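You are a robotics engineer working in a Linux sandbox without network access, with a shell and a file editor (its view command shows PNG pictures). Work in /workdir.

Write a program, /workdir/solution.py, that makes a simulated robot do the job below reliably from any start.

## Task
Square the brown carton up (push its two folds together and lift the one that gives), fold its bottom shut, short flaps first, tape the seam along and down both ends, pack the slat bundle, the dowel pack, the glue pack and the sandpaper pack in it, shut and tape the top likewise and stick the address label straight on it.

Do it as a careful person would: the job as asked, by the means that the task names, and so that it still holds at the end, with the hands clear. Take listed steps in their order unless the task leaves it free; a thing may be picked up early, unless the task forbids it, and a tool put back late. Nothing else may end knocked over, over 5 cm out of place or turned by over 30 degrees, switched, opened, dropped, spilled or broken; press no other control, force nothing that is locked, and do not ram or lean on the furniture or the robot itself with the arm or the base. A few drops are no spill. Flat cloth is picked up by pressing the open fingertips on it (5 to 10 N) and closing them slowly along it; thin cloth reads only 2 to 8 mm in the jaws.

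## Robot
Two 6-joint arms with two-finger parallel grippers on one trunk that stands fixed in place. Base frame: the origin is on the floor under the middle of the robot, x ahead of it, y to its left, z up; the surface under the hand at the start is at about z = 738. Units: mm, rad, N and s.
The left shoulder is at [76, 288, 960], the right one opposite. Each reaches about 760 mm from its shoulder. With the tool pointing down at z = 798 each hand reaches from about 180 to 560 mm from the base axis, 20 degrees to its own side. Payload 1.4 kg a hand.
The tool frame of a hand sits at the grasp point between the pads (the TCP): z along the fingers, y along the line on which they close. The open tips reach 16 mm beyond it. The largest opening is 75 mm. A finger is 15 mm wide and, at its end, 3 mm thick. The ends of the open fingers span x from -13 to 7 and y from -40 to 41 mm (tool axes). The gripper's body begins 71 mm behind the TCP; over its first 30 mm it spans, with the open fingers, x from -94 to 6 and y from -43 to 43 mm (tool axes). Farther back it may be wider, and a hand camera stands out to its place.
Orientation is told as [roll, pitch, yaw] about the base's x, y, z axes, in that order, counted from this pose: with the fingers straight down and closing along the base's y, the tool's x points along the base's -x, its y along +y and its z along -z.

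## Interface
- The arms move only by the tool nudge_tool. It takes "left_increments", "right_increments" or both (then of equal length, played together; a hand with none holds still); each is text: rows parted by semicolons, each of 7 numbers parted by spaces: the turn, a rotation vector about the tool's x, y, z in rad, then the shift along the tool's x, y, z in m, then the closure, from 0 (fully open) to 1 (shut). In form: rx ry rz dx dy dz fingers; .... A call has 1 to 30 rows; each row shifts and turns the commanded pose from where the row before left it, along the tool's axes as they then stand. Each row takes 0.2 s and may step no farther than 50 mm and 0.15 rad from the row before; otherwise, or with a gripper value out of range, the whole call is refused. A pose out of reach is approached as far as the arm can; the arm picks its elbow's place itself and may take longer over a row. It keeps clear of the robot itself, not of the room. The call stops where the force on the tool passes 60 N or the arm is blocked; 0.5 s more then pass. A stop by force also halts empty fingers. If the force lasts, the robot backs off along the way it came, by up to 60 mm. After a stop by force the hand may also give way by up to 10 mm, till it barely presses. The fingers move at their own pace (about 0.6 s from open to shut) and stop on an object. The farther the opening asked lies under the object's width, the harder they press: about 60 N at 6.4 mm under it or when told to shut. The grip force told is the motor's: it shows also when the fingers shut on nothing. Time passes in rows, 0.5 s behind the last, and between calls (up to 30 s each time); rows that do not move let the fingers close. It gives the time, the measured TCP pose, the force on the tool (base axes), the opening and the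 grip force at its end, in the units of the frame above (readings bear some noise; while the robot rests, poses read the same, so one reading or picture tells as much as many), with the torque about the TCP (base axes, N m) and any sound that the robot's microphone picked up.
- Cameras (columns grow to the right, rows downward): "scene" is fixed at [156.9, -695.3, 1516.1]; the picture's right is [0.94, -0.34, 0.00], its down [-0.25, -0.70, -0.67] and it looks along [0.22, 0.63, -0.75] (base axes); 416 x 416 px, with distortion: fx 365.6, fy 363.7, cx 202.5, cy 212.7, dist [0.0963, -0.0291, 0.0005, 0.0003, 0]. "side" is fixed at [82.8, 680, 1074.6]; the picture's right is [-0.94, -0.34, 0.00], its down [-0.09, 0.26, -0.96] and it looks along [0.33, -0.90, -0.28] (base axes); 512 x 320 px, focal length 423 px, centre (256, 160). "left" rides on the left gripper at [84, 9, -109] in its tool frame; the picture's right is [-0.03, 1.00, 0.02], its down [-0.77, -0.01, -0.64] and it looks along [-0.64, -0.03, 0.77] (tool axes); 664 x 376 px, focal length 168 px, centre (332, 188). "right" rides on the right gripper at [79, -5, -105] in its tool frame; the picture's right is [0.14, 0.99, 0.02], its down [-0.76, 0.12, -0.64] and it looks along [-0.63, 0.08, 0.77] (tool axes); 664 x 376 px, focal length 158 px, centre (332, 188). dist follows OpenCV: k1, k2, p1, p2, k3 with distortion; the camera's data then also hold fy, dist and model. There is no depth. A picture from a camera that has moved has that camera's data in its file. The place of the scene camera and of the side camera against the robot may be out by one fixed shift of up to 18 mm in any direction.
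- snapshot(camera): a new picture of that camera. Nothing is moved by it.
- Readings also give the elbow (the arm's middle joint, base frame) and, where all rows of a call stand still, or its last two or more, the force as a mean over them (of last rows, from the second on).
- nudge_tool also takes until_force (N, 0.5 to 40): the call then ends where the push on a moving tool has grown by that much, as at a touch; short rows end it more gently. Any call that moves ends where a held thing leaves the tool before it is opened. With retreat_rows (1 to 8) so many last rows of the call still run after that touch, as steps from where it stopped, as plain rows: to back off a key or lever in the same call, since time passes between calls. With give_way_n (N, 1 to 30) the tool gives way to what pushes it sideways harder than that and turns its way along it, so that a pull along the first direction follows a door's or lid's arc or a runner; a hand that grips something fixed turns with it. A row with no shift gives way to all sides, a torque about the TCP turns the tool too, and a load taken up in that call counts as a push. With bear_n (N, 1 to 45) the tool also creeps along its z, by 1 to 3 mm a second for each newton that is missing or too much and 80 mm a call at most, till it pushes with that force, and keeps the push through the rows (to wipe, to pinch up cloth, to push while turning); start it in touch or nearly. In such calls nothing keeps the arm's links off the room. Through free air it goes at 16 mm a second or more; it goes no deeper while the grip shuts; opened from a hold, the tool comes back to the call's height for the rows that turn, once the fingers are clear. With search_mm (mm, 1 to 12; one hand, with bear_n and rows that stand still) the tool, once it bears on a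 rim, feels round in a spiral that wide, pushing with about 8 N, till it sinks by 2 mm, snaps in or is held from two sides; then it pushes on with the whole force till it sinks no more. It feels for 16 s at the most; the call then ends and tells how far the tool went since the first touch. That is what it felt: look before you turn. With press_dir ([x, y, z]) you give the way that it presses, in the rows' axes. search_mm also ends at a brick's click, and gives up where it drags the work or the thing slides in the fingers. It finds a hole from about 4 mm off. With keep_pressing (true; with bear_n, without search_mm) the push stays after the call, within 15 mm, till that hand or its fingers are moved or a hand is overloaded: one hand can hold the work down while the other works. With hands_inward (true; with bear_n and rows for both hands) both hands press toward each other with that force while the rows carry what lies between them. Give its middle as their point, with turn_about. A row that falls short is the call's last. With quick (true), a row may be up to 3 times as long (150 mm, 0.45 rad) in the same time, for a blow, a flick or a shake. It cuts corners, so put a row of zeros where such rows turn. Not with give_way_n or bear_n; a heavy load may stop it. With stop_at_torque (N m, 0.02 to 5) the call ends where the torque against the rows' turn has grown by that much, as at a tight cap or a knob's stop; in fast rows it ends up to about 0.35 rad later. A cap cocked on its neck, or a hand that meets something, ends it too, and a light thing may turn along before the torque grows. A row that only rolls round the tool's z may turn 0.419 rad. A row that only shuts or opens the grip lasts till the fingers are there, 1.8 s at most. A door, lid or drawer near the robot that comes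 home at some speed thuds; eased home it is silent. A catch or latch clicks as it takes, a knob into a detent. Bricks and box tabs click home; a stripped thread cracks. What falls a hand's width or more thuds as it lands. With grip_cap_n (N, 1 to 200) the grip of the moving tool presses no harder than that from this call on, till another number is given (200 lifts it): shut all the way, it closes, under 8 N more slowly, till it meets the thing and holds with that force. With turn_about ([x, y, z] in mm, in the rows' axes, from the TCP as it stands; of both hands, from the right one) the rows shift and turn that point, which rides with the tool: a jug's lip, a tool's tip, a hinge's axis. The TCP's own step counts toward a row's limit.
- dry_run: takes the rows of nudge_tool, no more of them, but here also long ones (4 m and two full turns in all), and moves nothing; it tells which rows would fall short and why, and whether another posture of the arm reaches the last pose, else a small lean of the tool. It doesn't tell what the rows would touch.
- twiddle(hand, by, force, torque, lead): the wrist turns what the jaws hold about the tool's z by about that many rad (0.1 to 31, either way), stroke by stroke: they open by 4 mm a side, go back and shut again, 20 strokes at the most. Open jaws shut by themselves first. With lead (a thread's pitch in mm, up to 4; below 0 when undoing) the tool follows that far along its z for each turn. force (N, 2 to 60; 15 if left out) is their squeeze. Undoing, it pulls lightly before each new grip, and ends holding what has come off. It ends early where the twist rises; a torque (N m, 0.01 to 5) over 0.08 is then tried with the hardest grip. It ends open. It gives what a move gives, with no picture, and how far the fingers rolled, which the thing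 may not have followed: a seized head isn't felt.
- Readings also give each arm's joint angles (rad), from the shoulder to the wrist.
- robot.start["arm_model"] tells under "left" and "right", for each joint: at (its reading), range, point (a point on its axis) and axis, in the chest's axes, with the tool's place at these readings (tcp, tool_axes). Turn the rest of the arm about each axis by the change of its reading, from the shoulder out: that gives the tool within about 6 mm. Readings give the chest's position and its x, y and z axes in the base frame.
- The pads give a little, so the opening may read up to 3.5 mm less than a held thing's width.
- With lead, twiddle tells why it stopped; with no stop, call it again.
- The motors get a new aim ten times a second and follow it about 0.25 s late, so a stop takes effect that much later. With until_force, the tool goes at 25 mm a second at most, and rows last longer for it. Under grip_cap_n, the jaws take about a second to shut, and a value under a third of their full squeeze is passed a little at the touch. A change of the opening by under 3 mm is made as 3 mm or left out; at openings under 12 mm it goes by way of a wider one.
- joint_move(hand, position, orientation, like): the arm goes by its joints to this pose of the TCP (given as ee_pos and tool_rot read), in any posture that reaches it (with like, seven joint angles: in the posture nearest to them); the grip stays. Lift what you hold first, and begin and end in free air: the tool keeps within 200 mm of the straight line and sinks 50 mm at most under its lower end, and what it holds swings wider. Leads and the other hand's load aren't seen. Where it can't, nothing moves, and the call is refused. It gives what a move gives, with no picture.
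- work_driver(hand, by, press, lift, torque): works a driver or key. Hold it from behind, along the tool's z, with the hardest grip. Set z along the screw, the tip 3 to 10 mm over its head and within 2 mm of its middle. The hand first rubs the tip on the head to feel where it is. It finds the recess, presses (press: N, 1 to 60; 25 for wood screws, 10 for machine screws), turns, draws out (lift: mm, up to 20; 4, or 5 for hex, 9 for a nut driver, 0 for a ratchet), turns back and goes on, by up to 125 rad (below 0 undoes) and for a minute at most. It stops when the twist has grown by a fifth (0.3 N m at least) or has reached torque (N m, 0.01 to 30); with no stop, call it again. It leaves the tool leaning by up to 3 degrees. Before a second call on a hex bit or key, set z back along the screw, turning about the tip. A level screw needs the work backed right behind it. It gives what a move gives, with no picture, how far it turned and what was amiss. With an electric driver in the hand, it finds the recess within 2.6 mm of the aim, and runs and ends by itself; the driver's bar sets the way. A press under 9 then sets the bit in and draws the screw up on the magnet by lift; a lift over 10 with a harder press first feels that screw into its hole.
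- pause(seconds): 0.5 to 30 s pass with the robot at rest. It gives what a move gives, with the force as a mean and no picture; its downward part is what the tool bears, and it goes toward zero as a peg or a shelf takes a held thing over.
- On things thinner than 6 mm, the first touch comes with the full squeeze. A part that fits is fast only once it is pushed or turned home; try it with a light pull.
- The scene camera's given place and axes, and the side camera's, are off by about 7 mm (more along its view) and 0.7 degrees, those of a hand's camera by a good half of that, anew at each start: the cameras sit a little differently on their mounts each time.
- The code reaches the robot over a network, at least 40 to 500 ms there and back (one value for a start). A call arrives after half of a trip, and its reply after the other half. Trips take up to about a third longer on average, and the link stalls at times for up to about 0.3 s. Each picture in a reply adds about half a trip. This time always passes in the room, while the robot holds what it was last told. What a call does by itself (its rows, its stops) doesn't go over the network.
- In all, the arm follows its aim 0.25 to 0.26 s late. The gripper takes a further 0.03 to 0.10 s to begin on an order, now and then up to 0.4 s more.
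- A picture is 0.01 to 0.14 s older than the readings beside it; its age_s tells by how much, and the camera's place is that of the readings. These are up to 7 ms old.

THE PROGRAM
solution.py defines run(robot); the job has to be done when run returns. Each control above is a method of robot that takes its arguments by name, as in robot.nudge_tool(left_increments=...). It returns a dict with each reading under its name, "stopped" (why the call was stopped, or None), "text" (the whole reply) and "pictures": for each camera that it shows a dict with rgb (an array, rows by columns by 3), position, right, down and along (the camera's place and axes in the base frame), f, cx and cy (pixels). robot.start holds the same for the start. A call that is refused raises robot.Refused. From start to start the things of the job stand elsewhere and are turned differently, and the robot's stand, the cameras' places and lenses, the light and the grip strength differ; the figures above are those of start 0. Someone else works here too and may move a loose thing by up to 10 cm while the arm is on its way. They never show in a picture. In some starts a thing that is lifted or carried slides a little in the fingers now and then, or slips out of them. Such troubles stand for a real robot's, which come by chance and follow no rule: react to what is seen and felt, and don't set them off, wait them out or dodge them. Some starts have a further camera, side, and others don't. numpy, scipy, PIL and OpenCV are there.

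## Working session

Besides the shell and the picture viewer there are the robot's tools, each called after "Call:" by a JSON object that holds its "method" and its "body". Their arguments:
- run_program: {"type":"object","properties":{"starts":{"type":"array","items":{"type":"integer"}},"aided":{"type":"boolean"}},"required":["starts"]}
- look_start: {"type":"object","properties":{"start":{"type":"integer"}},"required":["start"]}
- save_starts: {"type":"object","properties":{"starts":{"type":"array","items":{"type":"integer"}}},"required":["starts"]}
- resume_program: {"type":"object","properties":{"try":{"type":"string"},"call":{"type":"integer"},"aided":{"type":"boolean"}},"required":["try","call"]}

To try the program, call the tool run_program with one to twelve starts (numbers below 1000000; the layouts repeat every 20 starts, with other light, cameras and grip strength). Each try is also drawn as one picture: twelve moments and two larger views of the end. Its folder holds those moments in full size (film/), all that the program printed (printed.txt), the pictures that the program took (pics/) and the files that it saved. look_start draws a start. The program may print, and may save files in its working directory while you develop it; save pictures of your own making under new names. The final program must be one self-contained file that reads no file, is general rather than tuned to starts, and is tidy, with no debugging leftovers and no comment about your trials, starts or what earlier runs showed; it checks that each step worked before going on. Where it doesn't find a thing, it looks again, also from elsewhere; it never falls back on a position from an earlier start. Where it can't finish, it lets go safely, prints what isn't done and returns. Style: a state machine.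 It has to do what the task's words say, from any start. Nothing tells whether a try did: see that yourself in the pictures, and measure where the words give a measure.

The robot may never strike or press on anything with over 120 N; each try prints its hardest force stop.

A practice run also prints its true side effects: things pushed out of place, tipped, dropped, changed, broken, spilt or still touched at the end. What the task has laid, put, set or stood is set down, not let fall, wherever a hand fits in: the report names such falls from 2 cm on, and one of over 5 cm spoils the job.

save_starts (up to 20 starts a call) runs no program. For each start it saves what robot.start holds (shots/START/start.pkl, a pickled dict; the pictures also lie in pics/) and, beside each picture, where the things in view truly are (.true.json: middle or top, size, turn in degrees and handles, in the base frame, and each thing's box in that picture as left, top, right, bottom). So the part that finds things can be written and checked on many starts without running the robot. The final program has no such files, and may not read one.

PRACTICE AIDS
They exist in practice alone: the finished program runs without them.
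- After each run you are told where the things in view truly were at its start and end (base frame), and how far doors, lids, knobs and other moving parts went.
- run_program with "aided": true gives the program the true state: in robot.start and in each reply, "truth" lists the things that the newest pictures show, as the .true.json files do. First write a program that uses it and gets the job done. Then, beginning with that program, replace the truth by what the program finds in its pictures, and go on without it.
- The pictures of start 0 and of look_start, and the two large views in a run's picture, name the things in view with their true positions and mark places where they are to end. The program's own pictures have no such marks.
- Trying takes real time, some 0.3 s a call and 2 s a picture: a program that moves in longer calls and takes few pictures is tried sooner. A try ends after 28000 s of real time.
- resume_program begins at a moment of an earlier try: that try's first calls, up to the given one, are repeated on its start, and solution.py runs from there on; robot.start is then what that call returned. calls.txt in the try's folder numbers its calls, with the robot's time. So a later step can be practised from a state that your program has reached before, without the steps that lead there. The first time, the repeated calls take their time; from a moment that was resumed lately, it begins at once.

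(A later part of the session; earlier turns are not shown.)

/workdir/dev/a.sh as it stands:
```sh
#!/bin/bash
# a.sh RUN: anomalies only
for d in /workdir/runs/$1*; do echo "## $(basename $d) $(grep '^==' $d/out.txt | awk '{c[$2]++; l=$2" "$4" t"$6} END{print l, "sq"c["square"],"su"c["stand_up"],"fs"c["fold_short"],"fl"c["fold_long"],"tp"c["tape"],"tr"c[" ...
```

Call:
{"method": "run_program", "body": {"starts": [103,104,105,108,110,111,112,113,116,117,118,119], "aided": true}}

```text
start 103: the program ran to its end; ended at 2189 s after 937 calls; force stops 0; side effects: none; picture: runs/073_start103/film.png
truly, at the start (base frame, mm): brown carton middle [406.0, 112.0, 752.0], turned -59.0 degrees; slat bundle middle [263.0, 341.0, 761.0], turned 94.0 degrees; brown carton inside top [368.0, 88.0, 838.0], turned -59.0 degrees; dowel pack middle [347.0, 347.0, 765.0], turned 50.0 degrees; glue pack middle [472.0, 388.0, 766.0], turned 159.0 degrees; sandpaper pack middle [640.0, 223.0, 761.0], turned -51.0 degrees; address label middle [659.0, -269.0, 825.0], turned -102.0 degrees; brown carton front bottom flap middle [326.0, 63.0, 752.0], turned to 0.0 degrees (shut 90.0, open 0.0); brown carton left bottom flap middle [311.0, 95.0, 758.0], turned to 0.0 degrees (shut 90.0, open 0.0); brown carton back bottom flap middle [415.0, -82.0, 761.0], turned to 0.0 degrees (shut 90.0, open 0.0); brown carton left wall middle [388.0, 142.0, 758.0], turned to 2.0 degrees (shut 90.0, open 0.0); brown carton left top flap middle [465.0, 188.0, 758.0], turned to 0.0 degrees (shut 90.0, open 0.0); brown carton back wall middle [495.0, -33.0, 761.0], turned to 178.0 degrees (shut 90.0, open 0.0); brown carton front top flap middle [487.0, 160.0, 752.0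], turned to 0.0 degrees (shut 90.0, open 0.0); brown carton back top flap middle [575.0, 15.0, 761.0], turned to 0.0 degrees (shut 90.0, open 0.0); red tape gun middle [421.0, -314.0, 779.0], turned -31.0 degrees
truly, at the end (base frame, mm): brown carton middle [462.0, 28.0, 802.0], turned -65.0 degrees; slat bundle middle [412.0, 6.0, 769.0], turned 115.0 degrees; brown carton inside top [384.0, -8.0, 758.0], turned -65.0 degrees; dowel pack middle [347.0, -10.0, 795.0], turned 116.0 degrees; glue pack middle [401.0, 26.0, 797.0], turned 114.0 degrees; sandpaper pack middle [338.0, -7.0, 768.0], turned 115.0 degrees; address label middle [421.0, 15.0, 855.0], turned 22.0 degrees; red tape gun middle [412.0, -314.0, 779.0], turned -37.0 degrees; brown carton right top flap middle [417.0, -80.0, 849.0], turned to 89.8 degrees (shut 90.0, open 0.0); brown carton right wall middle [435.0, -119.0, 802.0], turned to 89.9 degrees (shut 90.0, open 0.0); brown carton left wall middle [332.0, 102.0, 802.0], turned to 89.9 degrees (shut 90.0, open 0.0); brown carton left top flap middle [351.0, 63.0, 849.0], turned to 89.8 degrees (shut 90.0, open 0.0); brown carton back top flap middle [344.0, -27.0, 853.0], turned to 90.1 degrees (shut 90.0, open 0.0)
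truly, parts that move: brown carton front bottom flap turns from 90 (shut) to 0 (open) degrees: 0 at the start, -2.3 to 90.4 on the way, 90 at the end; brown carton left bottom flap turns from 90 (shut) to 0 (open) degrees: 0 at the start, -1.1 to 160.1 on the way, 89.7 at the end; brown carton back bottom flap turns from 90 (shut) to 0 (open) degrees: 0 at the start, -19.9 to 90.3 on the way, 90 at the end; brown carton left wall turns from 90 (shut) to 0 (open) degrees: 2 at the start, 2 to 135 on the way, 89.9 at the end; brown carton left top flap turns from 90 (shut) to 0 (open) degrees: 0 at the start, 0 to 113.2 on the way, 89.8 at the end; brown carton back wall turns from 90 (shut) to 0 (open) degrees: 178 at the start, 45 to 178 on the way, 90.1 at the end; brown carton front top flap turns from 90 (shut) to 0 (open) degrees: 0 at the start, 0 to 90.3 on the way, 90.1 at the end; brown carton back top flap turns from 90 (shut) to 0 (open) degrees: 0 at the start, -22.5 to 90.3 on the way, 90.1 at the end
square: the right fingers have slipped off the fold
square: the right fingers have slipped off the fold
square: the right fingers have slipped off the fold

start 104: the program ran to its end; ended at 2057 s after 977 calls; force stops 0; side effects: none; picture: runs/073_start104/film.png
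truly, at the start (base frame, mm): brown carton middle [367.0, -70.0, 739.0], turned -79.0 degrees; slat bundle middle [436.0, 150.0, 749.0], turned -8.0 degrees; brown carton inside top [323.0, -79.0, 826.0], turned -79.0 degrees; dowel pack middle [448.0, 250.0, 754.0], turned 157.0 degrees; glue pack middle [655.0, 96.0, 756.0], turned -94.0 degrees; sandpaper pack middle [361.0, 300.0, 750.0], turned -104.0 degrees; address label middle [582.0, -407.0, 813.0], turned -95.0 degrees; brown carton back wall middle [400.0, -237.0, 749.0], turned to 178.0 degrees (shut 90.0, open 0.0); brown carton back bottom flap middle [308.0, -255.0, 749.0], turned to 0.0 degrees (shut 90.0, open 0.0); brown carton front bottom flap middle [275.0, -89.0, 739.0], turned to 0.0 degrees (shut 90.0, open 0.0); brown carton left wall middle [360.0, -36.0, 746.0], turned to 2.0 degrees (shut 90.0, open 0.0); brown carton left bottom flap middle [272.0, -53.0, 746.0], turned to 0.0 degrees (shut 90.0, open 0.0); brown carton back top flap middle [492.0, -219.0, 749.0], turned to 0.0 degrees (shut 90.0, open 0.0); brown carton front top flap middle [459.0, -52.0, 739.0], turned to 0.0 degrees (shut 90.0, open 0.0); brown carton left top flap middle [448.0, -18.0, 746.0], turned to 0.0 degrees (shut 90.0, open 0.0); red tape gun middle [326.0, -524.0, 767.0], turned 47.0 degrees
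truly, at the end (base frame, mm): brown carton middle [467.0, 25.0, 790.0], turned -64.0 degrees; slat bundle middle [422.0, 1.0, 757.0], turned 112.0 degrees; brown carton inside top [389.0, -13.0, 745.0], turned -64.0 degrees; dowel pack middle [347.0, -15.0, 786.0], turned -63.0 degrees; glue pack middle [408.0, 20.0, 786.0], turned 114.0 degrees; sandpaper pack middle [345.0, -11.0, 757.0], turned -63.0 degrees; address label middle [425.0, 2.0, 843.0], turned 23.0 degrees; red tape gun middle [333.0, -530.0, 767.0], turned 47.0 degrees; label feeder middle [608.0, -410.0, 775.0], turned -95.0 degrees; brown carton right top flap middle [423.0, -84.0, 837.0], turned to 89.9 degrees (shut 90.0, open 0.0); brown carton right wall middle [441.0, -123.0, 790.0], turned to 89.9 degrees (shut 90.0, open 0.0); brown carton left wall middle [335.0, 97.0, 790.0], turned to 89.9 degrees (shut 90.0, open 0.0); brown carton left top flap middle [354.0, 58.0, 837.0], turned to 89.9 degrees (shut 90.0, open 0.0)
truly, parts that move: brown carton back wall turns from 90 (shut) to 0 (open) degrees: 178 at the start, 45 to 178 on the way, 90.1 at the end; brown carton back bottom flap turns from 90 (shut) to 0 (open) degrees: 0 at the start, -23 to 90.5 on the way, 90 at the end; brown carton front bottom flap turns from 90 (shut) to 0 (open) degrees: 0 at the start, -3.2 to 90.4 on the way, 90 at the end; brown carton left wall turns from 90 (shut) to 0 (open) degrees: 2 at the start, 2 to 135 on the way, 89.9 at the end; brown carton left bottom flap turns from 90 (shut) to 0 (open) degrees: 0 at the start, 0 to 154.9 on the way, 89.7 at the end; brown carton back top flap turns from 90 (shut) to 0 (open) degrees: 0 at the start, -21.2 to 90.3 on the way, 90.1 at the end; brown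 carton front top flap turns from 90 (shut) to 0 (open) degrees: 0 at the start, -0.3 to 90.3 on the way, 90.2 at the end; brown carton left top flap turns from 90 (shut) to 0 (open) degrees: 0 at the start, 0 to 104 on the way, 89.9 at the end
tip over: the carton has slipped out
pack: the move ended early: stopped in row 5 (left hand): the held thing left the tool; the commanded pose is now the measured one

start 105: the program ran to its end; ended at 1856 s after 870 calls; force stops 0; side effects: none; picture: runs/073_start105/film.png
truly, at the start (base frame, mm): brown carton middle [253.0, 16.0, 743.0], turned -90.0 degrees; slat bundle middle [331.0, 262.0, 752.0], turned -170.0 degrees; brown carton inside top [208.0, 16.0, 829.0], turned -90.0 degrees; dowel pack middle [310.0, 343.0, 756.0], turned -34.0 degrees; glue pack middle [477.0, 31.0, 757.0], turned 16.0 degrees; sandpaper pack middle [522.0, 357.0, 752.0], turned -97.0 degrees; address label middle [512.0, -216.0, 816.0], turned -84.0 degrees; brown carton back wall middle [253.0, -154.0, 752.0], turned to 178.0 degrees (shut 90.0, open 0.0); brown carton left wall middle [252.0, 51.0, 749.0], turned to 2.0 degrees (shut 90.0, open 0.0); brown carton front top flap middle [346.0, 16.0, 743.0], turned to 0.0 degrees (shut 90.0, open 0.0); brown carton back top flap middle [347.0, -154.0, 752.0], turned to 0.0 degrees (shut 90.0, open 0.0); brown carton left top flap middle [342.0, 51.0, 749.0], turned to 0.0 degrees (shut 90.0, open 0.0); brown carton front bottom flap middle [159.0, 15.0, 743.0], turned to 0.0 degrees (shut 90.0, open 0.0); brown carton back bottom flap middle [160.0, -154.0, 752.0], turned to 0.0 degrees (shut 90.0, open 0.0); brown carton left bottom flap middle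 [162.0, 51.0, 749.0], turned to 0.0 degrees (shut 90.0, open 0.0); label feeder middle [538.0, -213.0, 778.0], turned -84.0 degrees
truly, at the end (base frame, mm): brown carton middle [455.0, 71.0, 793.0], turned -66.0 degrees; slat bundle middle [408.0, 50.0, 760.0], turned -66.0 degrees; dowel pack middle [342.0, 45.0, 784.0], turned 112.0 degrees; glue pack middle [400.0, 73.0, 787.0], turned 113.0 degrees; address label middle [339.0, 23.0, 846.0], turned 26.0 degrees; red tape gun middle [495.0, -416.0, 770.0], turned 60.0 degrees; brown carton left top flap middle [344.0, 108.0, 840.0], turned to 89.9 degrees (shut 90.0, open 0.0); brown carton left wall middle [326.0, 147.0, 793.0], turned to 89.9 degrees (shut 90.0, open 0.0); label feeder middle [538.0, -213.0, 778.0], turned -84.0 degrees; brown carton front top flap middle [416.0, 53.0, 844.0], turned to 90.1 degrees (shut 90.0, open 0.0); brown carton right wall middle [424.0, -76.0, 793.0], turned to 89.9 degrees (shut 90.0, open 0.0); brown carton right top flap middle [407.0, -36.0, 840.0], turned to 89.9 degrees (shut 90.0, open 0.0); brown carton left bottom flap middle [344.0, 108.0, 746.0], turned to 89.7 degrees (shut 90.0, open 0.0)
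truly, parts that move: brown carton back wall turns from 90 (shut) to 0 (open) degrees: 178 at the start, 45 to 178 on the way, 90.1 at the end; brown carton left wall turns from 90 (shut) to 0 (open) degrees: 2 at the start, 2 to 135 on the way, 89.9 at the end; brown carton front top flap turns from 90 (shut) to 0 (open) degrees: 0 at the start, -0.6 to 90.3 on the way, 90.1 at the end; brown carton back top flap turns from 90 (shut) to 0 (open) degrees: 0 at the start, -21 to 90.3 on the way, 90.1 at the end; brown carton left top flap turns from 90 (shut) to 0 (open) degrees: 0 at the start, 0 to 108.2 on the way, 89.9 at the end; brown carton front bottom flap turns from 90 (shut) to 0 (open) degrees: 0 at the start, -2.2 to 90.5 on the way, 90 at the end; brown carton back bottom flap turns from 90 (shut) to 0 (open) degrees: 0 at the start, -21.1 to 90.4 on the way, 90 at the end; brown carton left bottom flap turns from 90 (shut) to 0 (open) degrees: 0 at the start, -0.1 to 158.7 on the way, 89.7 at the end

start 108: the program ran to its end; ended at 2101 s after 963 calls; force stops 0; side effects: none; picture: runs/073_start108/film.png
truly, at the start (base frame, mm): brown carton middle [393.0, -45.0, 750.0], turned -98.0 degrees; slat bundle middle [360.0, 284.0, 760.0], turned -147.0 degrees; brown carton inside top [349.0, -39.0, 836.0], turned -98.0 degrees; dowel pack middle [520.0, 319.0, 764.0], turned -152.0 degrees; glue pack middle [586.0, 112.0, 765.0], turned -1.0 degrees; sandpaper pack middle [647.0, -147.0, 760.0], turned 96.0 degrees; address label middle [556.0, -415.0, 823.0], turned -98.0 degrees; red tape gun middle [358.0, -492.0, 777.0], turned -2.0 degrees; brown carton right bottom flap middle [277.0, -236.0, 753.0], turned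 to -0.0 degrees (shut 90.0, open 0.0); brown carton right wall middle [366.0, -249.0, 753.0], turned to 2.0 degrees (shut 90.0, open 0.0); brown carton back bottom flap middle [278.0, -201.0, 760.0], turned to 0.0 degrees (shut 90.0, open 0.0); brown carton back wall middle [371.0, -213.0, 760.0], turned to 178.0 degrees (shut 90.0, open 0.0); label feeder middle [582.0, -418.0, 785.0], turned -98.0 degrees; brown carton back top flap middle [464.0, -226.0, 760.0], turned to 0.0 degrees (shut 90.0, open 0.0)
truly, at the end (base frame, mm): brown carton middle [476.0, 32.0, 800.0], turned -65.0 degrees; slat bundle middle [429.0, 16.0, 767.0], turned -68.0 degrees; brown carton inside top [398.0, -5.0, 756.0], turned -65.0 degrees; dowel pack middle [347.0, 46.0, 781.0], turned -66.0 degrees; glue pack middle [421.0, 34.0, 795.0], turned 114.0 degrees; sandpaper pack middle [374.0, -34.0, 766.0], turned 113.0 degrees; address label middle [440.0, 13.0, 853.0], turned 24.0 degrees; red tape gun middle [348.0, -497.0, 777.0], turned 5.0 degrees; label feeder middle [582.0, -418.0, 785.0], turned -98.0 degrees; brown carton left wall middle [345.0, 105.0, 800.0], turned to 89.9 degrees (shut 90.0, open 0.0); brown carton left top flap middle [364.0, 66.0, 847.0], turned to 89.9 degrees (shut 90.0, open 0.0); brown carton right top flap middle [431.0, -76.0, 847.0], turned to 89.9 degrees (shut 90.0, open 0.0); brown carton right wall middle [449.0, -116.0, 800.0], turned to 89.9 degrees (shut 90.0, open 0.0)
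truly, parts that move: brown carton right bottom flap turns from 90 (shut) to 0 (open) degrees: -0 at the start, -0.6 to 154.7 on the way, 89.7 at the end; brown carton right wall turns from 90 (shut) to 0 (open) degrees: 2 at the start, 2 to 135 on the way, 89.9 at the end; brown carton back bottom flap turns from 90 (shut) to 0 (open) degrees: 0 at the start, -22.2 to 90.3 on the way, 90 at the end; brown carton back wall turns from 90 (shut) to 0 (open) degrees: 178 at the start, 45 to 178 on the way, 90.1 at the end; brown carton back top flap turns from 90 (shut) to 0 (open) degrees: 0 at the start, -21.5 to 90.3 on the way, 90.1 at the end; brown carton front bottom flap turns from 90 (shut) to 0 (open) degrees: 0 at the start, 0 to 90.4 on the way, 90 at the end; brown carton left bottom flap turns from 90 (shut) to 0 (open) degrees: 0 at the start, 0 to 159 on the way, 89.7 at the end; brown carton left wall turns from 90 (shut) to 0 (open) degrees: 2 at the start, 2 to 135 on the way, 89.9 at the end
clear space: the slat bundle has moved
square: the right fingers have slipped off the fold
square: the right fingers have slipped off the fold
tip over: the carton has slipped out

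start 110: the program ran to its end; ended at 2251 s after 1046 calls; force stops 0; side effects: none; picture: runs/073_start110/film.png
truly, at the start (base frame, mm): brown carton middle [406.0, -8.0, 736.0], turned -103.0 degrees; slat bundle middle [471.0, 187.0, 746.0], turned -24.0 degrees; brown carton inside top [362.0, 2.0, 822.0], turned -103.0 degrees; dowel pack middle [700.0, 215.0, 750.0], turned -110.0 degrees; glue pack middle [446.0, 395.0, 752.0], turned -4.0 degrees; sandpaper pack middle [502.0, 302.0, 746.0], turned -26.0 degrees; address label middle [609.0, -264.0, 809.0], turned -83.0 degrees; brown carton back bottom flap middle [276.0, -152.0, 746.0], turned to 0.0 degrees (shut 90.0, open 0.0); brown carton back wall middle [368.0, -173.0, 746.0], turned to 178.0 degrees (shut 90.0, open 0.0); brown carton front bottom flap middle [314.0, 13.0, 736.0], turned to 0.0 degrees (shut 90.0, open 0.0); brown carton left bottom flap middle [326.0, 47.0, 743.0], turned to 0.0 degrees (shut 90.0, open 0.0); brown carton left wall middle [413.0, 27.0, 743.0], turned to 2.0 degrees (shut 90.0, open 0.0); brown carton back top flap middle [459.0, -194.0, 746.0], turned to 0.0 degrees (shut 90.0, open 0.0); brown carton front top flap middle [497.0, -28.0, 736.0], turned to 0.0 degrees (shut 90.0, open 0.0); brown carton left top flap middle [501.0, 7.0, 743.0], turned to 0.0 degrees (shut 90.0, open 0.0); red tape gun middle [394.0, -423.0, 763.0], turned 23.0 degrees
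truly, at the end (base frame, mm): brown carton middle [461.0, 33.0, 786.0], turned -62.0 degrees; slat bundle middle [421.0, 27.0, 753.0], turned 117.0 degrees; brown carton inside top [384.0, -7.0, 742.0], turned -62.0 degrees; dowel pack middle [352.0, -1.0, 781.0], turned -72.0 degrees; glue pack middle [414.0, 43.0, 782.0], turned 115.0 degrees; sandpaper pack middle [345.0, 6.0, 753.0], turned -72.0 degrees; address label middle [422.0, 14.0, 839.0], turned 27.0 degrees; red tape gun middle [382.0, -427.0, 763.0], turned 28.0 degrees; brown carton right top flap middle [421.0, -77.0, 833.0], turned to 89.9 degrees (shut 90.0, open 0.0); brown carton right wall middle [441.0, -115.0, 786.0], turned to 89.9 degrees (shut 90.0, open 0.0); brown carton left wall middle [327.0, 100.0, 786.0], turned to 89.9 degrees (shut 90.0, open 0.0); brown carton left top flap middle [347.0, 62.0, 833.0], turned to 89.9 degrees (shut 90.0, open 0.0); label feeder middle [635.0, -261.0, 771.0], turned -83.0 degrees
truly, parts that move: brown carton back bottom flap turns from 90 (shut) to 0 (open) degrees: 0 at the start, -21.9 to 90.4 on the way, 90 at the end; brown carton back wall turns from 90 (shut) to 0 (open) degrees: 178 at the start, 45 to 178 on the way, 90.1 at the end; brown carton front bottom flap turns from 90 (shut) to 0 (open) degrees: 0 at the start, -3.8 to 90.4 on the way, 90 at the end; brown carton left bottom flap turns from 90 (shut) to 0 (open) degrees: 0 at the start, 0 to 159.9 on the way, 89.7 at the end; brown carton left wall turns from 90 (shut) to 0 (open) degrees: 2 at the start, 2 to 135 on the way, 89.9 at the end; brown carton back top flap turns from 90 (shut) to 0 (open) degrees: 0 at the start, -19.6 to 90.3 on the way, 90.1 at the end; brown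 carton front top flap turns from 90 (shut) to 0 (open) degrees: 0 at the start, -0.4 to 90.3 on the way, 90.1 at the end; brown carton left top flap turns from 90 (shut) to 0 (open) degrees: 0 at the start, -0.2 to 105 on the way, 89.9 at the end
clear space: the slat bundle has moved
clear space: the sandpaper pack has moved
pack: the sandpaper pack isn't in the hand
pack: the move ended early: stopped in row 8 (left hand): the held thing left the tool; the commanded pose is now the measured one
tape: the move ended early: out of reach

start 111: the program ran to its end; ended at 401 s after 199 calls; force stops 0; side effects: none; picture: runs/073_start111/film.png
truly, at the start (base frame, mm): brown carton middle [355.0, -125.0, 747.0], turned -74.0 degrees; slat bundle middle [339.0, 62.0, 757.0], turned 10.0 degrees; brown carton inside top [312.0, -137.0, 834.0], turned -74.0 degrees; dowel pack middle [491.0, 251.0, 761.0], turned 164.0 degrees; glue pack middle [354.0, 172.0, 762.0], turned -174.0 degrees; sandpaper pack middle [606.0, 200.0, 757.0], turned 120.0 degrees; address label middle [635.0, -484.0, 821.0], turned -101.0 degrees; brown carton left bottom flap middle [258.0, -116.0, 754.0], turned to 0.0 degrees (shut 90.0, open 0.0); brown carton front bottom flap middle [264.0, -150.0, 747.0], turned to 0.0 degrees (shut 90.0, open 0.0); brown carton left wall middle [345.0, -91.0, 754.0], turned to 2.0 degrees (shut 90.0, open 0.0); brown carton back bottom flap middle [311.0, -314.0, 757.0], turned to 0.0 degrees (shut 90.0, open 0.0); brown carton back wall middle [401.0, -288.0, 757.0], turned to 178.0 degrees (shut 90.0, open 0.0); brown carton left top flap middle [431.0, -66.0, 754.0], turned to 0.0 degrees (shut 90.0, open 0.0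); brown carton front top flap middle [445.0, -99.0, 747.0], turned to 0.0 degrees (shut 90.0, open 0.0); brown carton back top flap middle [491.0, -262.0, 757.0], turned to 0.0 degrees (shut 90.0, open 0.0); red tape gun middle [425.0, -556.0, 775.0], turned 68.0 degrees
truly, at the end (base frame, mm): brown carton middle [279.0, -10.0, 882.0], turned -66.0 degrees; slat bundle middle [344.0, 398.0, 757.0], turned 0.0 degrees; brown carton inside top [358.0, 26.0, 927.0], turned -66.0 degrees; dowel pack middle [542.0, 297.0, 761.0], turned 79.0 degrees; glue pack middle [243.0, 299.0, 762.0], turned 100.0 degrees; sandpaper pack middle [522.0, 397.0, 757.0], turned 160.0 degrees; address label middle [635.0, -484.0, 821.0], turned -101.0 degrees; brown carton front bottom flap middle [279.0, -10.0, 976.0], turned to 0.1 degrees (shut 90.0, open 0.0); brown carton left bottom flap middle [313.0, 121.0, 972.0], turned to 0.0 degrees (shut 90.0, open 0.0); brown carton right bottom flap middle [409.0, -84.0, 968.0], turned to 24.8 degrees (shut 90.0, open 0.0); brown carton left wall middle [313.0, 121.0, 882.0], turned to 78.5 degrees (shut 90.0, open 0.0); brown carton right wall middle [413.0, -101.0, 882.0], turned to 78.5 degrees (shut 90.0, open 0.0); brown carton back bottom flap middle [454.0, 32.0, 976.0], turned to -8.9 degrees (shut 90.0, open 0.0); brown carton front top flap middle [279.0, -10.0, 788.0], turned to 0.9 degrees (shut 90.0, open 0.0); brown carton left top flap middle [313.0, 120.0, 792.0], turned to 1.3 degrees (shut 90.0, open 0.0); brown carton back wall middle [448.0, 30.0, 882.0], turned to 101.5 degrees (shut 90.0, open 0.0)
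truly, parts that move: brown carton left bottom flap turns from 90 (shut) to 0 (open) degrees: 0 at the start, 0 to 0 on the way, 0 at the end; brown carton front bottom flap turns from 90 (shut) to 0 (open) degrees: 0 at the start, 0 to 0.1 on the way, 0.1 at the end; brown carton left wall turns from 90 (shut) to 0 (open) degrees: 2 at the start, 2 to 135 on the way, 78.5 at the end; brown carton back bottom flap turns from 90 (shut) to 0 (open) degrees: 0 at the start, -22.5 to 0 on the way, -8.9 at the end; brown carton back wall turns from 90 (shut) to 0 (open) degrees: 178 at the start, 45 to 178 on the way, 101.5 at the end; brown carton left top flap turns from 90 (shut) to 0 (open) degrees: 0 at the start, 0 to 2.8 on the way, 1.3 at the end; brown carton front top flap turns from 90 (shut) to 0 (open) degrees: 0 at the start, 0 to 0.9 on the way, 0.9 at the end; brown carton back top flap turns from 90 (shut) to 0 (open) degrees: 0 at the start, 0 to 1.5 on the way, 1.5 at the end
fold short: there is no room to crease a flap
fold short: there is no room to crease a flap
fold short: there is no room to crease a flap
fold short: there is no room to crease a flap

start 112: the program ran to its end; ended at 1872 s after 945 calls; force stops 0; side effects: none; picture: runs/073_start112/film.png
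truly, at the start (base frame, mm): brown carton middle [439.0, -19.0, 733.0], turned -77.0 degrees; slat bundle middle [536.0, 250.0, 743.0], turned 13.0 degrees; brown carton inside top [395.0, -29.0, 819.0], turned -77.0 degrees; dowel pack middle [442.0, 365.0, 747.0], turned 151.0 degrees; glue pack middle [664.0, 61.0, 748.0], turned -7.0 degrees; sandpaper pack middle [597.0, 364.0, 743.0], turned -3.0 degrees; address label middle [686.0, -184.0, 806.0], turned -77.0 degrees; brown carton back bottom flap middle [385.0, -206.0, 742.0], turned to 0.0 degrees (shut 90.0, open 0.0); red tape gun middle [561.0, -426.0, 760.0], turned 4.0 degrees; brown carton back wall middle [477.0, -185.0, 742.0], turned to 178.0 degrees (shut 90.0, open 0.0)
truly, at the end (base frame, mm): brown carton middle [441.0, -58.0, 783.0], turned -123.0 degrees; slat bundle middle [395.0, -29.0, 750.0], turned 52.0 degrees; brown carton inside top [368.0, -10.0, 739.0], turned -123.0 degrees; dowel pack middle [353.0, 25.0, 778.0], turned -130.0 degrees; glue pack middle [411.0, -7.0, 779.0], turned 53.0 degrees; sandpaper pack middle [355.0, 32.0, 750.0], turned 51.0 degrees; address label middle [406.0, -30.0, 836.0], turned -33.0 degrees; red tape gun middle [553.0, -429.0, 760.0], turned 11.0 degrees; brown carton right top flap middle [325.0, -76.0, 830.0], turned to 89.9 degrees (shut 90.0, open 0.0); brown carton right wall middle [301.0, -112.0, 783.0], turned to 89.9 degrees (shut 90.0, open 0.0); brown carton left top flap middle [411.0, 56.0, 830.0], turned to 89.9 degrees (shut 90.0, open 0.0); brown carton left wall middle [434.0, 92.0, 783.0], turned to 89.9 degrees (shut 90.0, open 0.0)
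truly, parts that move: brown carton back bottom flap turns from 90 (shut) to 0 (open) degrees: 0 at the start, -22 to 90.3 on the way, 90 at the end; brown carton back wall turns from 90 (shut) to 0 (open) degrees: 178 at the start, 45 to 178 on the way, 90.1 at the end; brown carton front bottom flap turns from 90 (shut) to 0 (open) degrees: 0 at the start, -4.4 to 90.4 on the way, 90 at the end; brown carton left bottom flap turns from 90 (shut) to 0 (open) degrees: 0 at the start, 0 to 161.4 on the way, 89.7 at the end; brown carton left wall turns from 90 (shut) to 0 (open) degrees: 2 at the start, 2 to 135 on the way, 89.9 at the end; brown carton left top flap turns from 90 (shut) to 0 (open) degrees: 0 at the start, 0 to 104.4 on the way, 89.9 at the end; brown carton back top flap turns from 90 (shut) to 0 (open) degrees: 0 at the start, -21 to 90.3 on the way, 90.1 at the end; brown carton front top flap turns from 90 (shut) to 0 (open) degrees: 0 at the start, -1.4 to 90.3 on the way, 90.2 at the end

start 113: the program ran to its end; ended at 1823 s after 884 calls; force stops 0; side effects: none; picture: runs/073_start113/film.png
truly, at the start (base frame, mm): brown carton middle [299.0, 36.0, 735.0], turned -75.0 degrees; slat bundle middle [319.0, 224.0, 745.0], turned -179.0 degrees; brown carton inside top [256.0, 24.0, 822.0], turned -75.0 degrees; dowel pack middle [406.0, 337.0, 749.0], turned 55.0 degrees; glue pack middle [228.0, 300.0, 750.0], turned -175.0 degrees; sandpaper pack middle [493.0, 159.0, 745.0], turned -137.0 degrees; address label middle [542.0, -211.0, 808.0], turned -91.0 degrees; brown carton front bottom flap middle [209.0, 11.0, 735.0], turned to 0.0 degrees (shut 90.0, open 0.0); brown carton left bottom flap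 middle [203.0, 46.0, 742.0], turned to 0.0 degrees (shut 90.0, open 0.0); brown carton left wall middle [290.0, 70.0, 742.0], turned to 2.0 degrees (shut 90.0, open 0.0); brown carton back wall middle [344.0, -128.0, 745.0], turned to 178.0 degrees (shut 90.0, open 0.0); brown carton back bottom flap middle [254.0, -153.0, 745.0], turned to 0.0 degrees (shut 90.0, open 0.0); brown carton front top flap middle [390.0, 61.0, 735.0], turned to 0.0 degrees (shut 90.0, open 0.0); brown carton left top flap middle [377.0, 94.0, 742.0], turned to 0.0 degrees (shut 90.0, open 0.0); brown carton right bottom flap middle [267.0, -186.0, 738.0], turned to -0.0 degrees (shut 90.0, open 0.0); brown carton right wall middle [354.0, -162.0, 738.0], turned to 2.0 degrees (shut 90.0, open 0.0)
truly, at the end (base frame, mm): brown carton middle [451.0, 64.0, 785.0], turned -68.0 degrees; slat bundle middle [407.0, 54.0, 752.0], turned -69.0 degrees; brown carton inside top [370.0, 32.0, 741.0], turned -68.0 degrees; dowel pack middle [328.0, 44.0, 780.0], turned 103.0 degrees; glue pack middle [401.0, 77.0, 781.0], turned -70.0 degrees; sandpaper pack middle [325.0, 47.0, 752.0], turned -75.0 degrees; address label middle [335.0, 15.0, 839.0], turned 22.0 degrees; red tape gun middle [412.0, -440.0, 762.0], turned 33.0 degrees; brown carton left top flap middle [341.0, 105.0, 832.0], turned to 89.7 degrees (shut 90.0, open 0.0); brown carton left wall middle [325.0, 145.0, 785.0], turned to 89.9 degrees (shut 90.0, open 0.0); label feeder middle [568.0, -211.0, 771.0], turned -91.0 degrees; brown carton front top flap middle [411.0, 48.0, 836.0], turned to 89.9 degrees (shut 90.0, open 0.0); brown carton right wall middle [415.0, -82.0, 786.0], turned to 89.9 degrees (shut 90.0, open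 0.0)
truly, parts that move: brown carton front bottom flap turns from 90 (shut) to 0 (open) degrees: 0 at the start, -1.5 to 90.4 on the way, 90 at the end; brown carton left bottom flap turns from 90 (shut) to 0 (open) degrees: 0 at the start, 0 to 153.8 on the way, 89.7 at the end; brown carton left wall turns from 90 (shut) to 0 (open) degrees: 2 at the start, 2 to 135 on the way, 89.9 at the end; brown carton back wall turns from 90 (shut) to 0 (open) degrees: 178 at the start, 45 to 178 on the way, 90.1 at the end; brown carton back bottom flap turns from 90 (shut) to 0 (open) degrees: 0 at the start, -21.5 to 90.4 on the way, 90 at the end; brown carton front top flap turns from 90 (shut) to 0 (open) degrees: 0 at the start, -1.1 to 90.3 on the way, 89.9 at the end; brown carton left top flap turns from 90 (shut) to 0 (open) degrees: 0 at the start, 0 to 112.5 on the way, 89.7 at the end; brown carton right bottom flap turns from 90 (shut) to 0 (open) degrees: -0 at the start, -0.2 to 156.1 on the way, 89.7 at the end
square: the right fingers have slipped off the fold

start 116: the program ran to its end; ended at 1713 s after 857 calls; force stops 0; side effects: none; picture: runs/073_start116/film.png
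truly, at the start (base frame, mm): slat bundle middle [666.0, 217.0, 761.0], turned 110.0 degrees; brown carton inside top [413.0, 60.0, 838.0], turned -84.0 degrees; dowel pack middle [344.0, 250.0, 764.0], turned -29.0 degrees; glue pack middle [313.0, 464.0, 765.0], turned 139.0 degrees; sandpaper pack middle [551.0, 298.0, 761.0], turned 119.0 degrees; address label middle [631.0, -311.0, 824.0], turned -101.0 degrees; brown carton front bottom flap middle [364.0, 55.0, 751.0], turned to 0.0 degrees (shut 90.0, open 0.0); brown carton left bottom flap middle [365.0, 90.0, 758.0], turned to 0.0 degrees (shut 90.0, open 0.0); brown carton back bottom flap middle [381.0, -114.0, 761.0], turned to 0.0 degrees (shut 90.0, open 0.0); brown carton left wall middle [454.0, 99.0, 758.0], turned to 2.0 degrees (shut 90.0, open 0.0); brown carton back wall middle [474.0, -105.0, 761.0], turned to 178.0 degrees (shut 90.0, open 0.0); brown carton left top flap middle [544.0, 108.0, 758.0], turned to 0.0 degrees (shut 90.0, open 0.0); brown carton front top flap middle [551.0, 73.0, 751.0], turned to 0.0 degrees (shut 90.0, open 0.0); brown carton back top flap middle [568.0, -96.0, 761.0], turned to 0.0 degrees (shut 90.0, open 0.0); red tape gun middle [417.0, -335.0, 778.0], turned -16.0 degrees
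truly, at the end (base frame, mm): brown carton middle [471.0, 24.0, 802.0], turned -68.0 degrees; slat bundle middle [430.0, 5.0, 768.0], turned -68.0 degrees; brown carton inside top [391.0, -8.0, 757.0], turned -68.0 degrees; dowel pack middle [363.0, -5.0, 793.0], turned 104.0 degrees; glue pack middle [423.0, 26.0, 796.0], turned -69.0 degrees; sandpaper pack middle [359.0, 5.0, 767.0], turned -74.0 degrees; address label middle [353.0, -20.0, 854.0], turned 23.0 degrees; red tape gun middle [417.0, -335.0, 778.0], turned -22.0 degrees; brown carton right wall middle [436.0, -121.0, 802.0], turned to 89.9 degrees (shut 90.0, open 0.0); brown carton right top flap middle [420.0, -81.0, 848.0], turned to 89.9 degrees (shut 90.0, open 0.0); brown carton left wall middle [345.0, 105.0, 802.0], turned to 89.9 degrees (shut 90.0, open 0.0); brown carton left top flap middle [361.0, 65.0, 848.0], turned to 89.9 degrees (shut 90.0, open 0.0); label feeder middle [657.0, -316.0, 787.0], turned -101.0 degrees; brown carton back top flap middle [350.0, -25.0, 852.0], turned to 90.2 degrees (shut 90.0, open 0.0)
truly, parts that move: brown carton front bottom flap turns from 90 (shut) to 0 (open) degrees: 0 at the start, 0 to 90.4 on the way, 90 at the end; brown carton left bottom flap turns from 90 (shut) to 0 (open) degrees: 0 at the start, -1.2 to 158.5 on the way, 89.7 at the end; brown carton back bottom flap turns from 90 (shut) to 0 (open) degrees: 0 at the start, -21.1 to 90.4 on the way, 90 at the end; brown carton left wall turns from 90 (shut) to 0 (open) degrees: 2 at the start, 2 to 135 on the way, 89.9 at the end; brown carton back wall turns from 90 (shut) to 0 (open) degrees: 178 at the start, 45 to 178 on the way, 90.1 at the end; brown carton left top flap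 turns from 90 (shut) to 0 (open) degrees: 0 at the start, 0 to 110.1 on the way, 89.9 at the end; brown carton front top flap turns from 90 (shut) to 0 (open) degrees: 0 at the start, -1.1 to 90.3 on the way, 90.2 at the end; brown carton back top flap turns from 90 (shut) to 0 (open) degrees: 0 at the start, -21 to 90.3 on the way, 90.2 at the end

start 117: the program ran to its end; ended at 1884 s after 944 calls; force stops 0; side effects: none; picture: runs/073_start117/film.png
truly, at the start (base frame, mm): brown carton middle [328.0, -128.0, 739.0], turned -101.0 degrees; slat bundle middle [381.0, 73.0, 749.0], turned -28.0 degrees; brown carton inside top [284.0, -119.0, 825.0], turned -101.0 degrees; dowel pack middle [304.0, 264.0, 753.0], turned 119.0 degrees; glue pack middle [447.0, 250.0, 754.0], turned 8.0 degrees; sandpaper pack middle [579.0, -128.0, 749.0], turned 39.0 degrees; address label middle [467.0, -507.0, 812.0], turned -101.0 degrees; brown carton back wall middle [295.0, -294.0, 749.0], turned to 178.0 degrees (shut 90.0, open 0.0); brown carton left wall middle [334.0, -93.0, 746.0], turned to 2.0 degrees (shut 90.0, open 0.0); brown carton front bottom flap middle [236.0, -109.0, 739.0], turned to 0.0 degrees (shut 90.0, open 0.0); brown carton back bottom flap middle [203.0, -276.0, 749.0], turned to 0.0 degrees (shut 90.0, open 0.0); brown carton left bottom flap middle [246.0, -76.0, 746.0], turned to 0.0 degrees (shut 90.0, open 0.0); brown carton front top flap middle [420.0, -146.0, 739.0], turned to 0.0 degrees (shut 90.0, open 0.0); brown carton left top flap middle [423.0, -111.0, 746.0], turned to 0.0 degrees (shut 90.0, open 0.0); brown carton back top flap middle [387.0, -312.0, 749.0], turned to 0.0 degrees (shut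 90.0, open 0.0); red tape gun middle [268.0, -546.0, 766.0], turned -18.0 degrees
truly, at the end (base frame, mm): brown carton middle [467.0, 18.0, 789.0], turned -68.0 degrees; slat bundle middle [418.0, -1.0, 756.0], turned 112.0 degrees; brown carton inside top [386.0, -14.0, 745.0], turned -68.0 degrees; dowel pack middle [358.0, -26.0, 784.0], turned -67.0 degrees; glue pack middle [412.0, 16.0, 785.0], turned -69.0 degrees; sandpaper pack middle [357.0, -27.0, 756.0], turned -67.0 degrees; address label middle [350.0, -19.0, 842.0], turned 22.0 degrees; label feeder middle [492.0, -512.0, 774.0], turned -101.0 degrees; red tape gun middle [255.0, -545.0, 766.0], turned -12.0 degrees; brown carton right top flap middle [416.0, -87.0, 836.0], turned to 89.8 degrees (shut 90.0, open 0.0); brown carton right wall middle [432.0, -127.0, 789.0], turned to 89.9 degrees (shut 90.0, open 0.0); brown carton left wall middle [341.0, 99.0, 789.0], turned to 89.9 degrees (shut 90.0, open 0.0); brown carton left top flap middle [357.0, 59.0, 836.0], turned to 89.8 degrees (shut 90.0, open 0.0)
truly, parts that move: brown carton back wall turns from 90 (shut) to 0 (open) degrees: 178 at the start, 45 to 178 on the way, 90.1 at the end; brown carton left wall turns from 90 (shut) to 0 (open) degrees: 2 at the start, 2 to 135 on the way, 89.9 at the end; brown carton front bottom flap turns from 90 (shut) to 0 (open) degrees: 0 at the start, -10.4 to 90.4 on the way, 90 at the end; brown carton back bottom flap turns from 90 (shut) to 0 (open) degrees: 0 at the start, -22.7 to 90.4 on the way, 90 at the end; brown carton left bottom flap turns from 90 (shut) to 0 (open) degrees: 0 at the start, -0.5 to 162.5 on the way, 89.7 at the end; brown carton front top flap turns from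 90 (shut) to 0 (open) degrees: 0 at the start, -3 to 90.3 on the way, 90.1 at the end; brown carton left top flap turns from 90 (shut) to 0 (open) degrees: 0 at the start, 0 to 102.6 on the way, 89.8 at the end; brown carton back top flap turns from 90 (shut) to 0 (open) degrees: 0 at the start, -20.1 to 90.3 on the way, 90.1 at the end
clear space: the glue pack has moved

start 118: the program ran to its end; ended at 1007 s after 540 calls; force stops 0; side effects: none; picture: runs/073_start118/film.png
truly, at the start (base frame, mm): brown carton middle [313.0, -82.0, 738.0], turned -69.0 degrees; slat bundle middle [371.0, 151.0, 747.0], turned -11.0 degrees; brown carton inside top [271.0, -98.0, 824.0], turned -69.0 degrees; dowel pack middle [588.0, 211.0, 752.0], turned 19.0 degrees; glue pack middle [579.0, -119.0, 753.0], turned 175.0 degrees; sandpaper pack middle [370.0, 251.0, 748.0], turned -121.0 degrees; address label middle [584.0, -389.0, 811.0], turned -97.0 degrees; brown carton back wall middle [375.0, -240.0, 747.0], turned to 178.0 degrees (shut 90.0, open 0.0); brown carton back top flap middle [462.0, -206.0, 747.0], turned to 0.0 degrees (shut 90.0, open 0.0); brown carton back bottom flap middle [288.0, -274.0, 747.0], turned to 0.0 degrees (shut 90.0, open 0.0); brown carton left wall middle [300.0, -49.0, 744.0], turned to 2.0 degrees (shut 90.0, open 0.0); brown carton front top flap middle [400.0, -48.0, 738.0], turned to 0.0 degrees (shut 90.0, open 0.0); brown carton front bottom flap middle [226.0, -116.0, 738.0], turned to 0.0 degrees (shut 90.0, open 0.0); brown carton left top flap middle [384.0, -16.0, 744.0], turned to 0.0 degrees (shut 90.0, open 0.0); brown carton right bottom flap middle [304.0, -305.0, 741.0], turned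 to -0.0 degrees (shut 90.0, open 0.0); brown carton left bottom flap middle [216.0, -82.0, 744.0], turned to 0.0 degrees (shut 90.0, open 0.0)
truly, at the end (base frame, mm): brown carton middle [298.0, -56.0, 872.0], turned -63.0 degrees; slat bundle middle [259.0, 379.0, 747.0], turned 80.0 degrees; brown carton inside top [376.0, -17.0, 917.0], turned -63.0 degrees; dowel pack middle [567.0, 255.0, 752.0], turned 80.0 degrees; glue pack middle [223.0, -642.0, 753.0], turned 100.0 degrees; sandpaper pack middle [360.0, 440.0, 748.0], turned -100.0 degrees; address label middle [584.0, -389.0, 811.0], turned -97.0 degrees; brown carton left bottom flap middle [341.0, 50.0, 917.0], turned to 93.1 degrees (shut 90.0, open 0.0); brown carton left wall middle [323.0, 89.0, 872.0], turned to 87.7 degrees (shut 90.0, open 0.0); brown carton back bottom flap middle [418.0, -4.0, 923.0], turned to 90.4 degrees (shut 90.0, open 0.0); brown carton front bottom flap middle [337.0, -37.0, 923.0], turned to 90.3 degrees (shut 90.0, open 0.0); brown carton back wall middle [457.0, 16.0, 872.0], turned to 92.3 degrees (shut 90.0, open 0.0); brown carton right bottom flap middle [414.0, -90.0, 914.0], turned to 97.3 degrees (shut 90.0, open 0.0); brown carton left top flap middle [324.0, 88.0, 782.0], turned to 1.2 degrees (shut 90.0, open 0.0); brown carton back top flap middle [456.0, 15.0, 778.0], turned to 0.9 degrees (shut 90.0, open 0.0); brown carton right wall middle [432.0, -129.0, 872.0], turned to 87.7 degrees (shut 90.0, open 0.0)
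truly, parts that move: brown carton back wall turns from 90 (shut) to 0 (open) degrees: 178 at the start, 45 to 178 on the way, 92.3 at the end; brown carton back top flap turns from 90 (shut) to 0 (open) degrees: 0 at the start, 0 to 2.3 on the way, 0.9 at the end; brown carton back bottom flap turns from 90 (shut) to 0 (open) degrees: 0 at the start, -21.4 to 90.4 on the way, 90.4 at the end; brown carton left wall turns from 90 (shut) to 0 (open) degrees: 2 at the start, 2 to 135 on the way, 87.7 at the end; brown carton front top flap turns from 90 (shut) to 0 (open) degrees: 0 at the start, -5.4 to 3.1 on the way, 1.7 at the end; brown carton front bottom flap turns from 90 (shut) to 0 (open) degrees: 0 at the start, -7.8 to 90.4 on the way, 90.3 at the end; brown carton left top flap turns from 90 (shut) to 0 (open) degrees: 0 at the start, 0 to 4.4 on the way, 1.2 at the end; brown carton right bottom flap turns from 90 (shut) to 0 (open) degrees: -0 at the start, -1.4 to 161.2 on the way, 97.3 at the end
clear space: the move ended early: stopped in row 5 (left hand): the held thing left the tool; the commanded pose is now the measured one
recover: the left arm met something on its way
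tape: the move ended early: stopped in row 24 (right hand): the held thing left the tool; the commanded pose is now the measured one
recover: the tape gun isn't found
recover: the tape gun isn't found
recover: the tape gun isn't found

start 119: the program ran to its end; ended at 2135 s after 912 calls; force stops 0; side effects: none; picture: runs/073_start119/film.png
truly, at the start (base frame, mm): brown carton middle [434.0, 152.0, 744.0], turned -98.0 degrees; slat bundle middle [285.0, 339.0, 754.0], turned -148.0 degrees; brown carton inside top [390.0, 158.0, 830.0], turned -98.0 degrees; dowel pack middle [636.0, 142.0, 757.0], turned 73.0 degrees; glue pack middle [547.0, 465.0, 758.0], turned -42.0 degrees; sandpaper pack middle [363.0, 555.0, 754.0], turned 48.0 degrees; address label middle [639.0, -67.0, 817.0], turned -91.0 degrees; brown carton left bottom flap middle [350.0, 199.0, 751.0], turned to 0.0 degrees (shut 90.0, open 0.0); brown carton front bottom flap middle [341.0, 165.0, 744.0], turned to 0.0 degrees (shut 90.0, open 0.0); brown carton left wall middle [439.0, 187.0, 751.0], turned to 2.0 degrees (shut 90.0, open 0.0); red tape gun middle [572.0, -297.0, 771.0], turned 37.0 degrees; brown carton left top flap middle [528.0, 174.0, 751.0], turned to 0.0 degrees (shut 90.0, open 0.0); brown carton front top flap middle [527.0, 139.0, 744.0], turned to 0.0 degrees (shut 90.0, open 0.0); brown carton right bottom flap middle [317.0, -39.0, 747.0], turned to -0.0 degrees (shut 90.0, open 0.0); brown carton right wall middle [406.0, -51.0, 747.0], turned to 2.0 degrees (shut 90.0, open 0.0); brown carton back bottom flap middle [318.0, -3.0, 754.0], turned to 0.0 degrees (shut 90.0, open 0.0)
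truly, at the end (base frame, mm): brown carton middle [444.0, -58.0, 794.0], turned -125.0 degrees; slat bundle middle [401.0, -30.0, 761.0], turned -126.0 degrees; brown carton inside top [373.0, -8.0, 750.0], turned -125.0 degrees; dowel pack middle [354.0, 29.0, 787.0], turned -126.0 degrees; glue pack middle [414.0, -13.0, 789.0], turned 54.0 degrees; sandpaper pack middle [358.0, 29.0, 760.0], turned 54.0 degrees; address label middle [407.0, -33.0, 847.0], turned -40.0 degrees; red tape gun middle [562.0, -304.0, 771.0], turned 44.0 degrees; brown carton right top flap middle [328.0, -72.0, 841.0], turned to 89.9 degrees (shut 90.0, open 0.0); brown carton right wall middle [303.0, -107.0, 794.0], turned to 89.9 degrees (shut 90.0, open 0.0); brown carton left top flap middle [419.0, 56.0, 841.0], turned to 89.9 degrees (shut 90.0, open 0.0); brown carton left wall middle [443.0, 92.0, 794.0], turned to 89.9 degrees (shut 90.0, open 0.0)
truly, parts that move: brown carton left bottom flap turns from 90 (shut) to 0 (open) degrees: 0 at the start, 0 to 152.5 on the way, 89.7 at the end; brown carton front bottom flap turns from 90 (shut) to 0 (open) degrees: 0 at the start, -7 to 90.3 on the way, 90 at the end; brown carton left wall turns from 90 (shut) to 0 (open) degrees: 2 at the start, 2 to 135 on the way, 89.9 at the end; brown carton left top flap turns from 90 (shut) to 0 (open) degrees: 0 at the start, -1.2 to 113.4 on the way, 89.9 at the end; brown carton front top flap turns from 90 (shut) to 0 (open) degrees: 0 at the start, -2.5 to 90.3 on the way, 90.2 at the end; brown carton right bottom flap turns from 90 (shut) to 0 (open) degrees: -0 at the start, -1.1 to 158.2 on the way, 89.7 at the end; brown carton right wall turns from 90 (shut) to 0 (open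) degrees: 2 at the start, 2 to 135 on the way, 89.9 at the end; brown carton back bottom flap turns from 90 (shut) to 0 (open) degrees: 0 at the start, -21.9 to 90.4 on the way, 90 at the end
clear space: the dowel pack has moved
```

```bash
cd /workdir/dev; ./a.sh 073 7 | cut -c1-170
```

```text
## 073_start103 withdraw 935 t2178 sq5 su15 fs11 fl10 tp4 tr6 to2 DONE
T 107 square the right fingers have slipped off the fold 38 open_folds>raise_to>let_down
T 124 square the right fingers have slipped off the fold 38 open_folds>raise_to>let_down
T 141 square the right fingers have slipped off the fold 38 open_folds>raise_to>let_down
## 073_start104 withdraw 975 t2048 sq2 su15 fs11 fl11 tp5 tr6 to3 DONE
T 469 tip_over the carton has slipped out 32 
>> 556 heard: thud stopped in row 5 (left hand): the held thing left the tool; the commanded pose is now the measured one
T 556 pack the move ended early: stopped in row 5 (left hand): the held thing left the tool; the commanded pose is now the measured one 46 go>travel>m
## 073_start105 withdraw 868 t1846 sq2 su15 fs11 fl11 tp4 tr6 to3 DONE
## 073_start108 withdraw 961 t2090 sq4 su15 fs11 fl10 tp4 tr6 to3 DONE
T 39 clear_space the slat bundle has moved 70 <genexpr>>shift_pack>carry_aside>pick>check_on
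T 126 square the right fingers have slipped off the fold 63 open_folds>raise_to>let_down
T 143 square the right fingers have slipped off the fold 63 open_folds>raise_to>let_down
T 517 tip_over the carton has slipped out 31 
## 073_start110 withdraw 1044 t2242 sq2 su15 fs11 fl10 tp5 tr6 to3 DONE
T 48 clear_space the slat bundle has moved 73 <genexpr>>shift_pack>carry_aside>check_on
T 61 clear_space the sandpaper pack has moved 63 <genexpr>>shift_pack>carry_aside>pick>check_on
T 551 pack the sandpaper pack isn't in the hand 34 pick
>> 584 heard: thud stopped in row 8 (left hand): the held thing left the tool; the commanded pose is now the measured one
T 584 pack the move ended early: stopped in row 8 (left hand): the held thing left the tool; the commanded pose is now the measured one 41 go>travel>m
T 835 tape the move ended early: out of reach 18 put_down>grip>play>play
## 073_start111 recover 199 t398 sq2 su3 fs5 fl tp tr to STOP recover
T 177 fold_short there is no room to crease a flap 3 fold_one>crease>plan>plan
T 184 fold_short there is no room to crease a flap 3 fold_one>crease>plan>plan
T 191 fold_short there is no room to crease a flap 3 fold_one>crease>plan>plan
T 198 fold_short there is no room to crease a flap 4 fold_one>crease>plan>plan
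## 073_start112 withdraw 943 t1863 sq2 su17 fs12 fl11 tp4 tr6 to3 DONE
## 073_start113 withdraw 882 t1810 sq3 su15 fs11 fl10 tp4 tr6 to3 DONE
T 105 square the right fingers have slipped off the fold 29 open_folds>raise_to>let_down
## 073_start116 withdraw 855 t1705 sq2 su14 fs11 fl9 tp4 tr6 to3 DONE
465 glance C(364 -13 y-96 p90 s-1|1 0 -1 -14) q0.57 !! true C(365 -10 y-96 p90 s-2|1 1 0 1) 
## 073_start117 withdraw 942 t1873 sq2 su15 fs11 fl12 tp4 tr6 to3 DONE
T 63 clear_space the glue pack has moved 62 <genexpr>>shift_pack>carry_aside>pick>check_on
## 073_start118 recover 540 t1004 sq2 su10 fs7 fl5 tp1 tr to STOP recover
T 90 clear_space the move ended early: stopped in row 5 (left hand): the held thing left the tool; the commanded pose is now the measured one 52 <gene
T 105 recover the left arm met something on its way 52 examine>views_of>take_view>travel
>> 455 heard: snap, thud stopped in row 24 (right hand): the held thing left the tool; the commanded pose is now the measured one
T 455 tape the move ended early: stopped in row 24 (right hand): the held thing left the tool; the commanded pose is now the measured one 18 go>travel
T 483 recover the tape gun isn't found 18 examine
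T 511 recover the tape gun isn't found 18 examine
T 539 recover the tape gun isn't found 18 examine
## 073_start119 withdraw 910 t2124 sq2 su15 fs12 fl10 tp4 tr6 to3 DONE
T 77 clear_space the dowel pack has moved 30 <genexpr>>shift_pack>rake>shove>check>check_on
```

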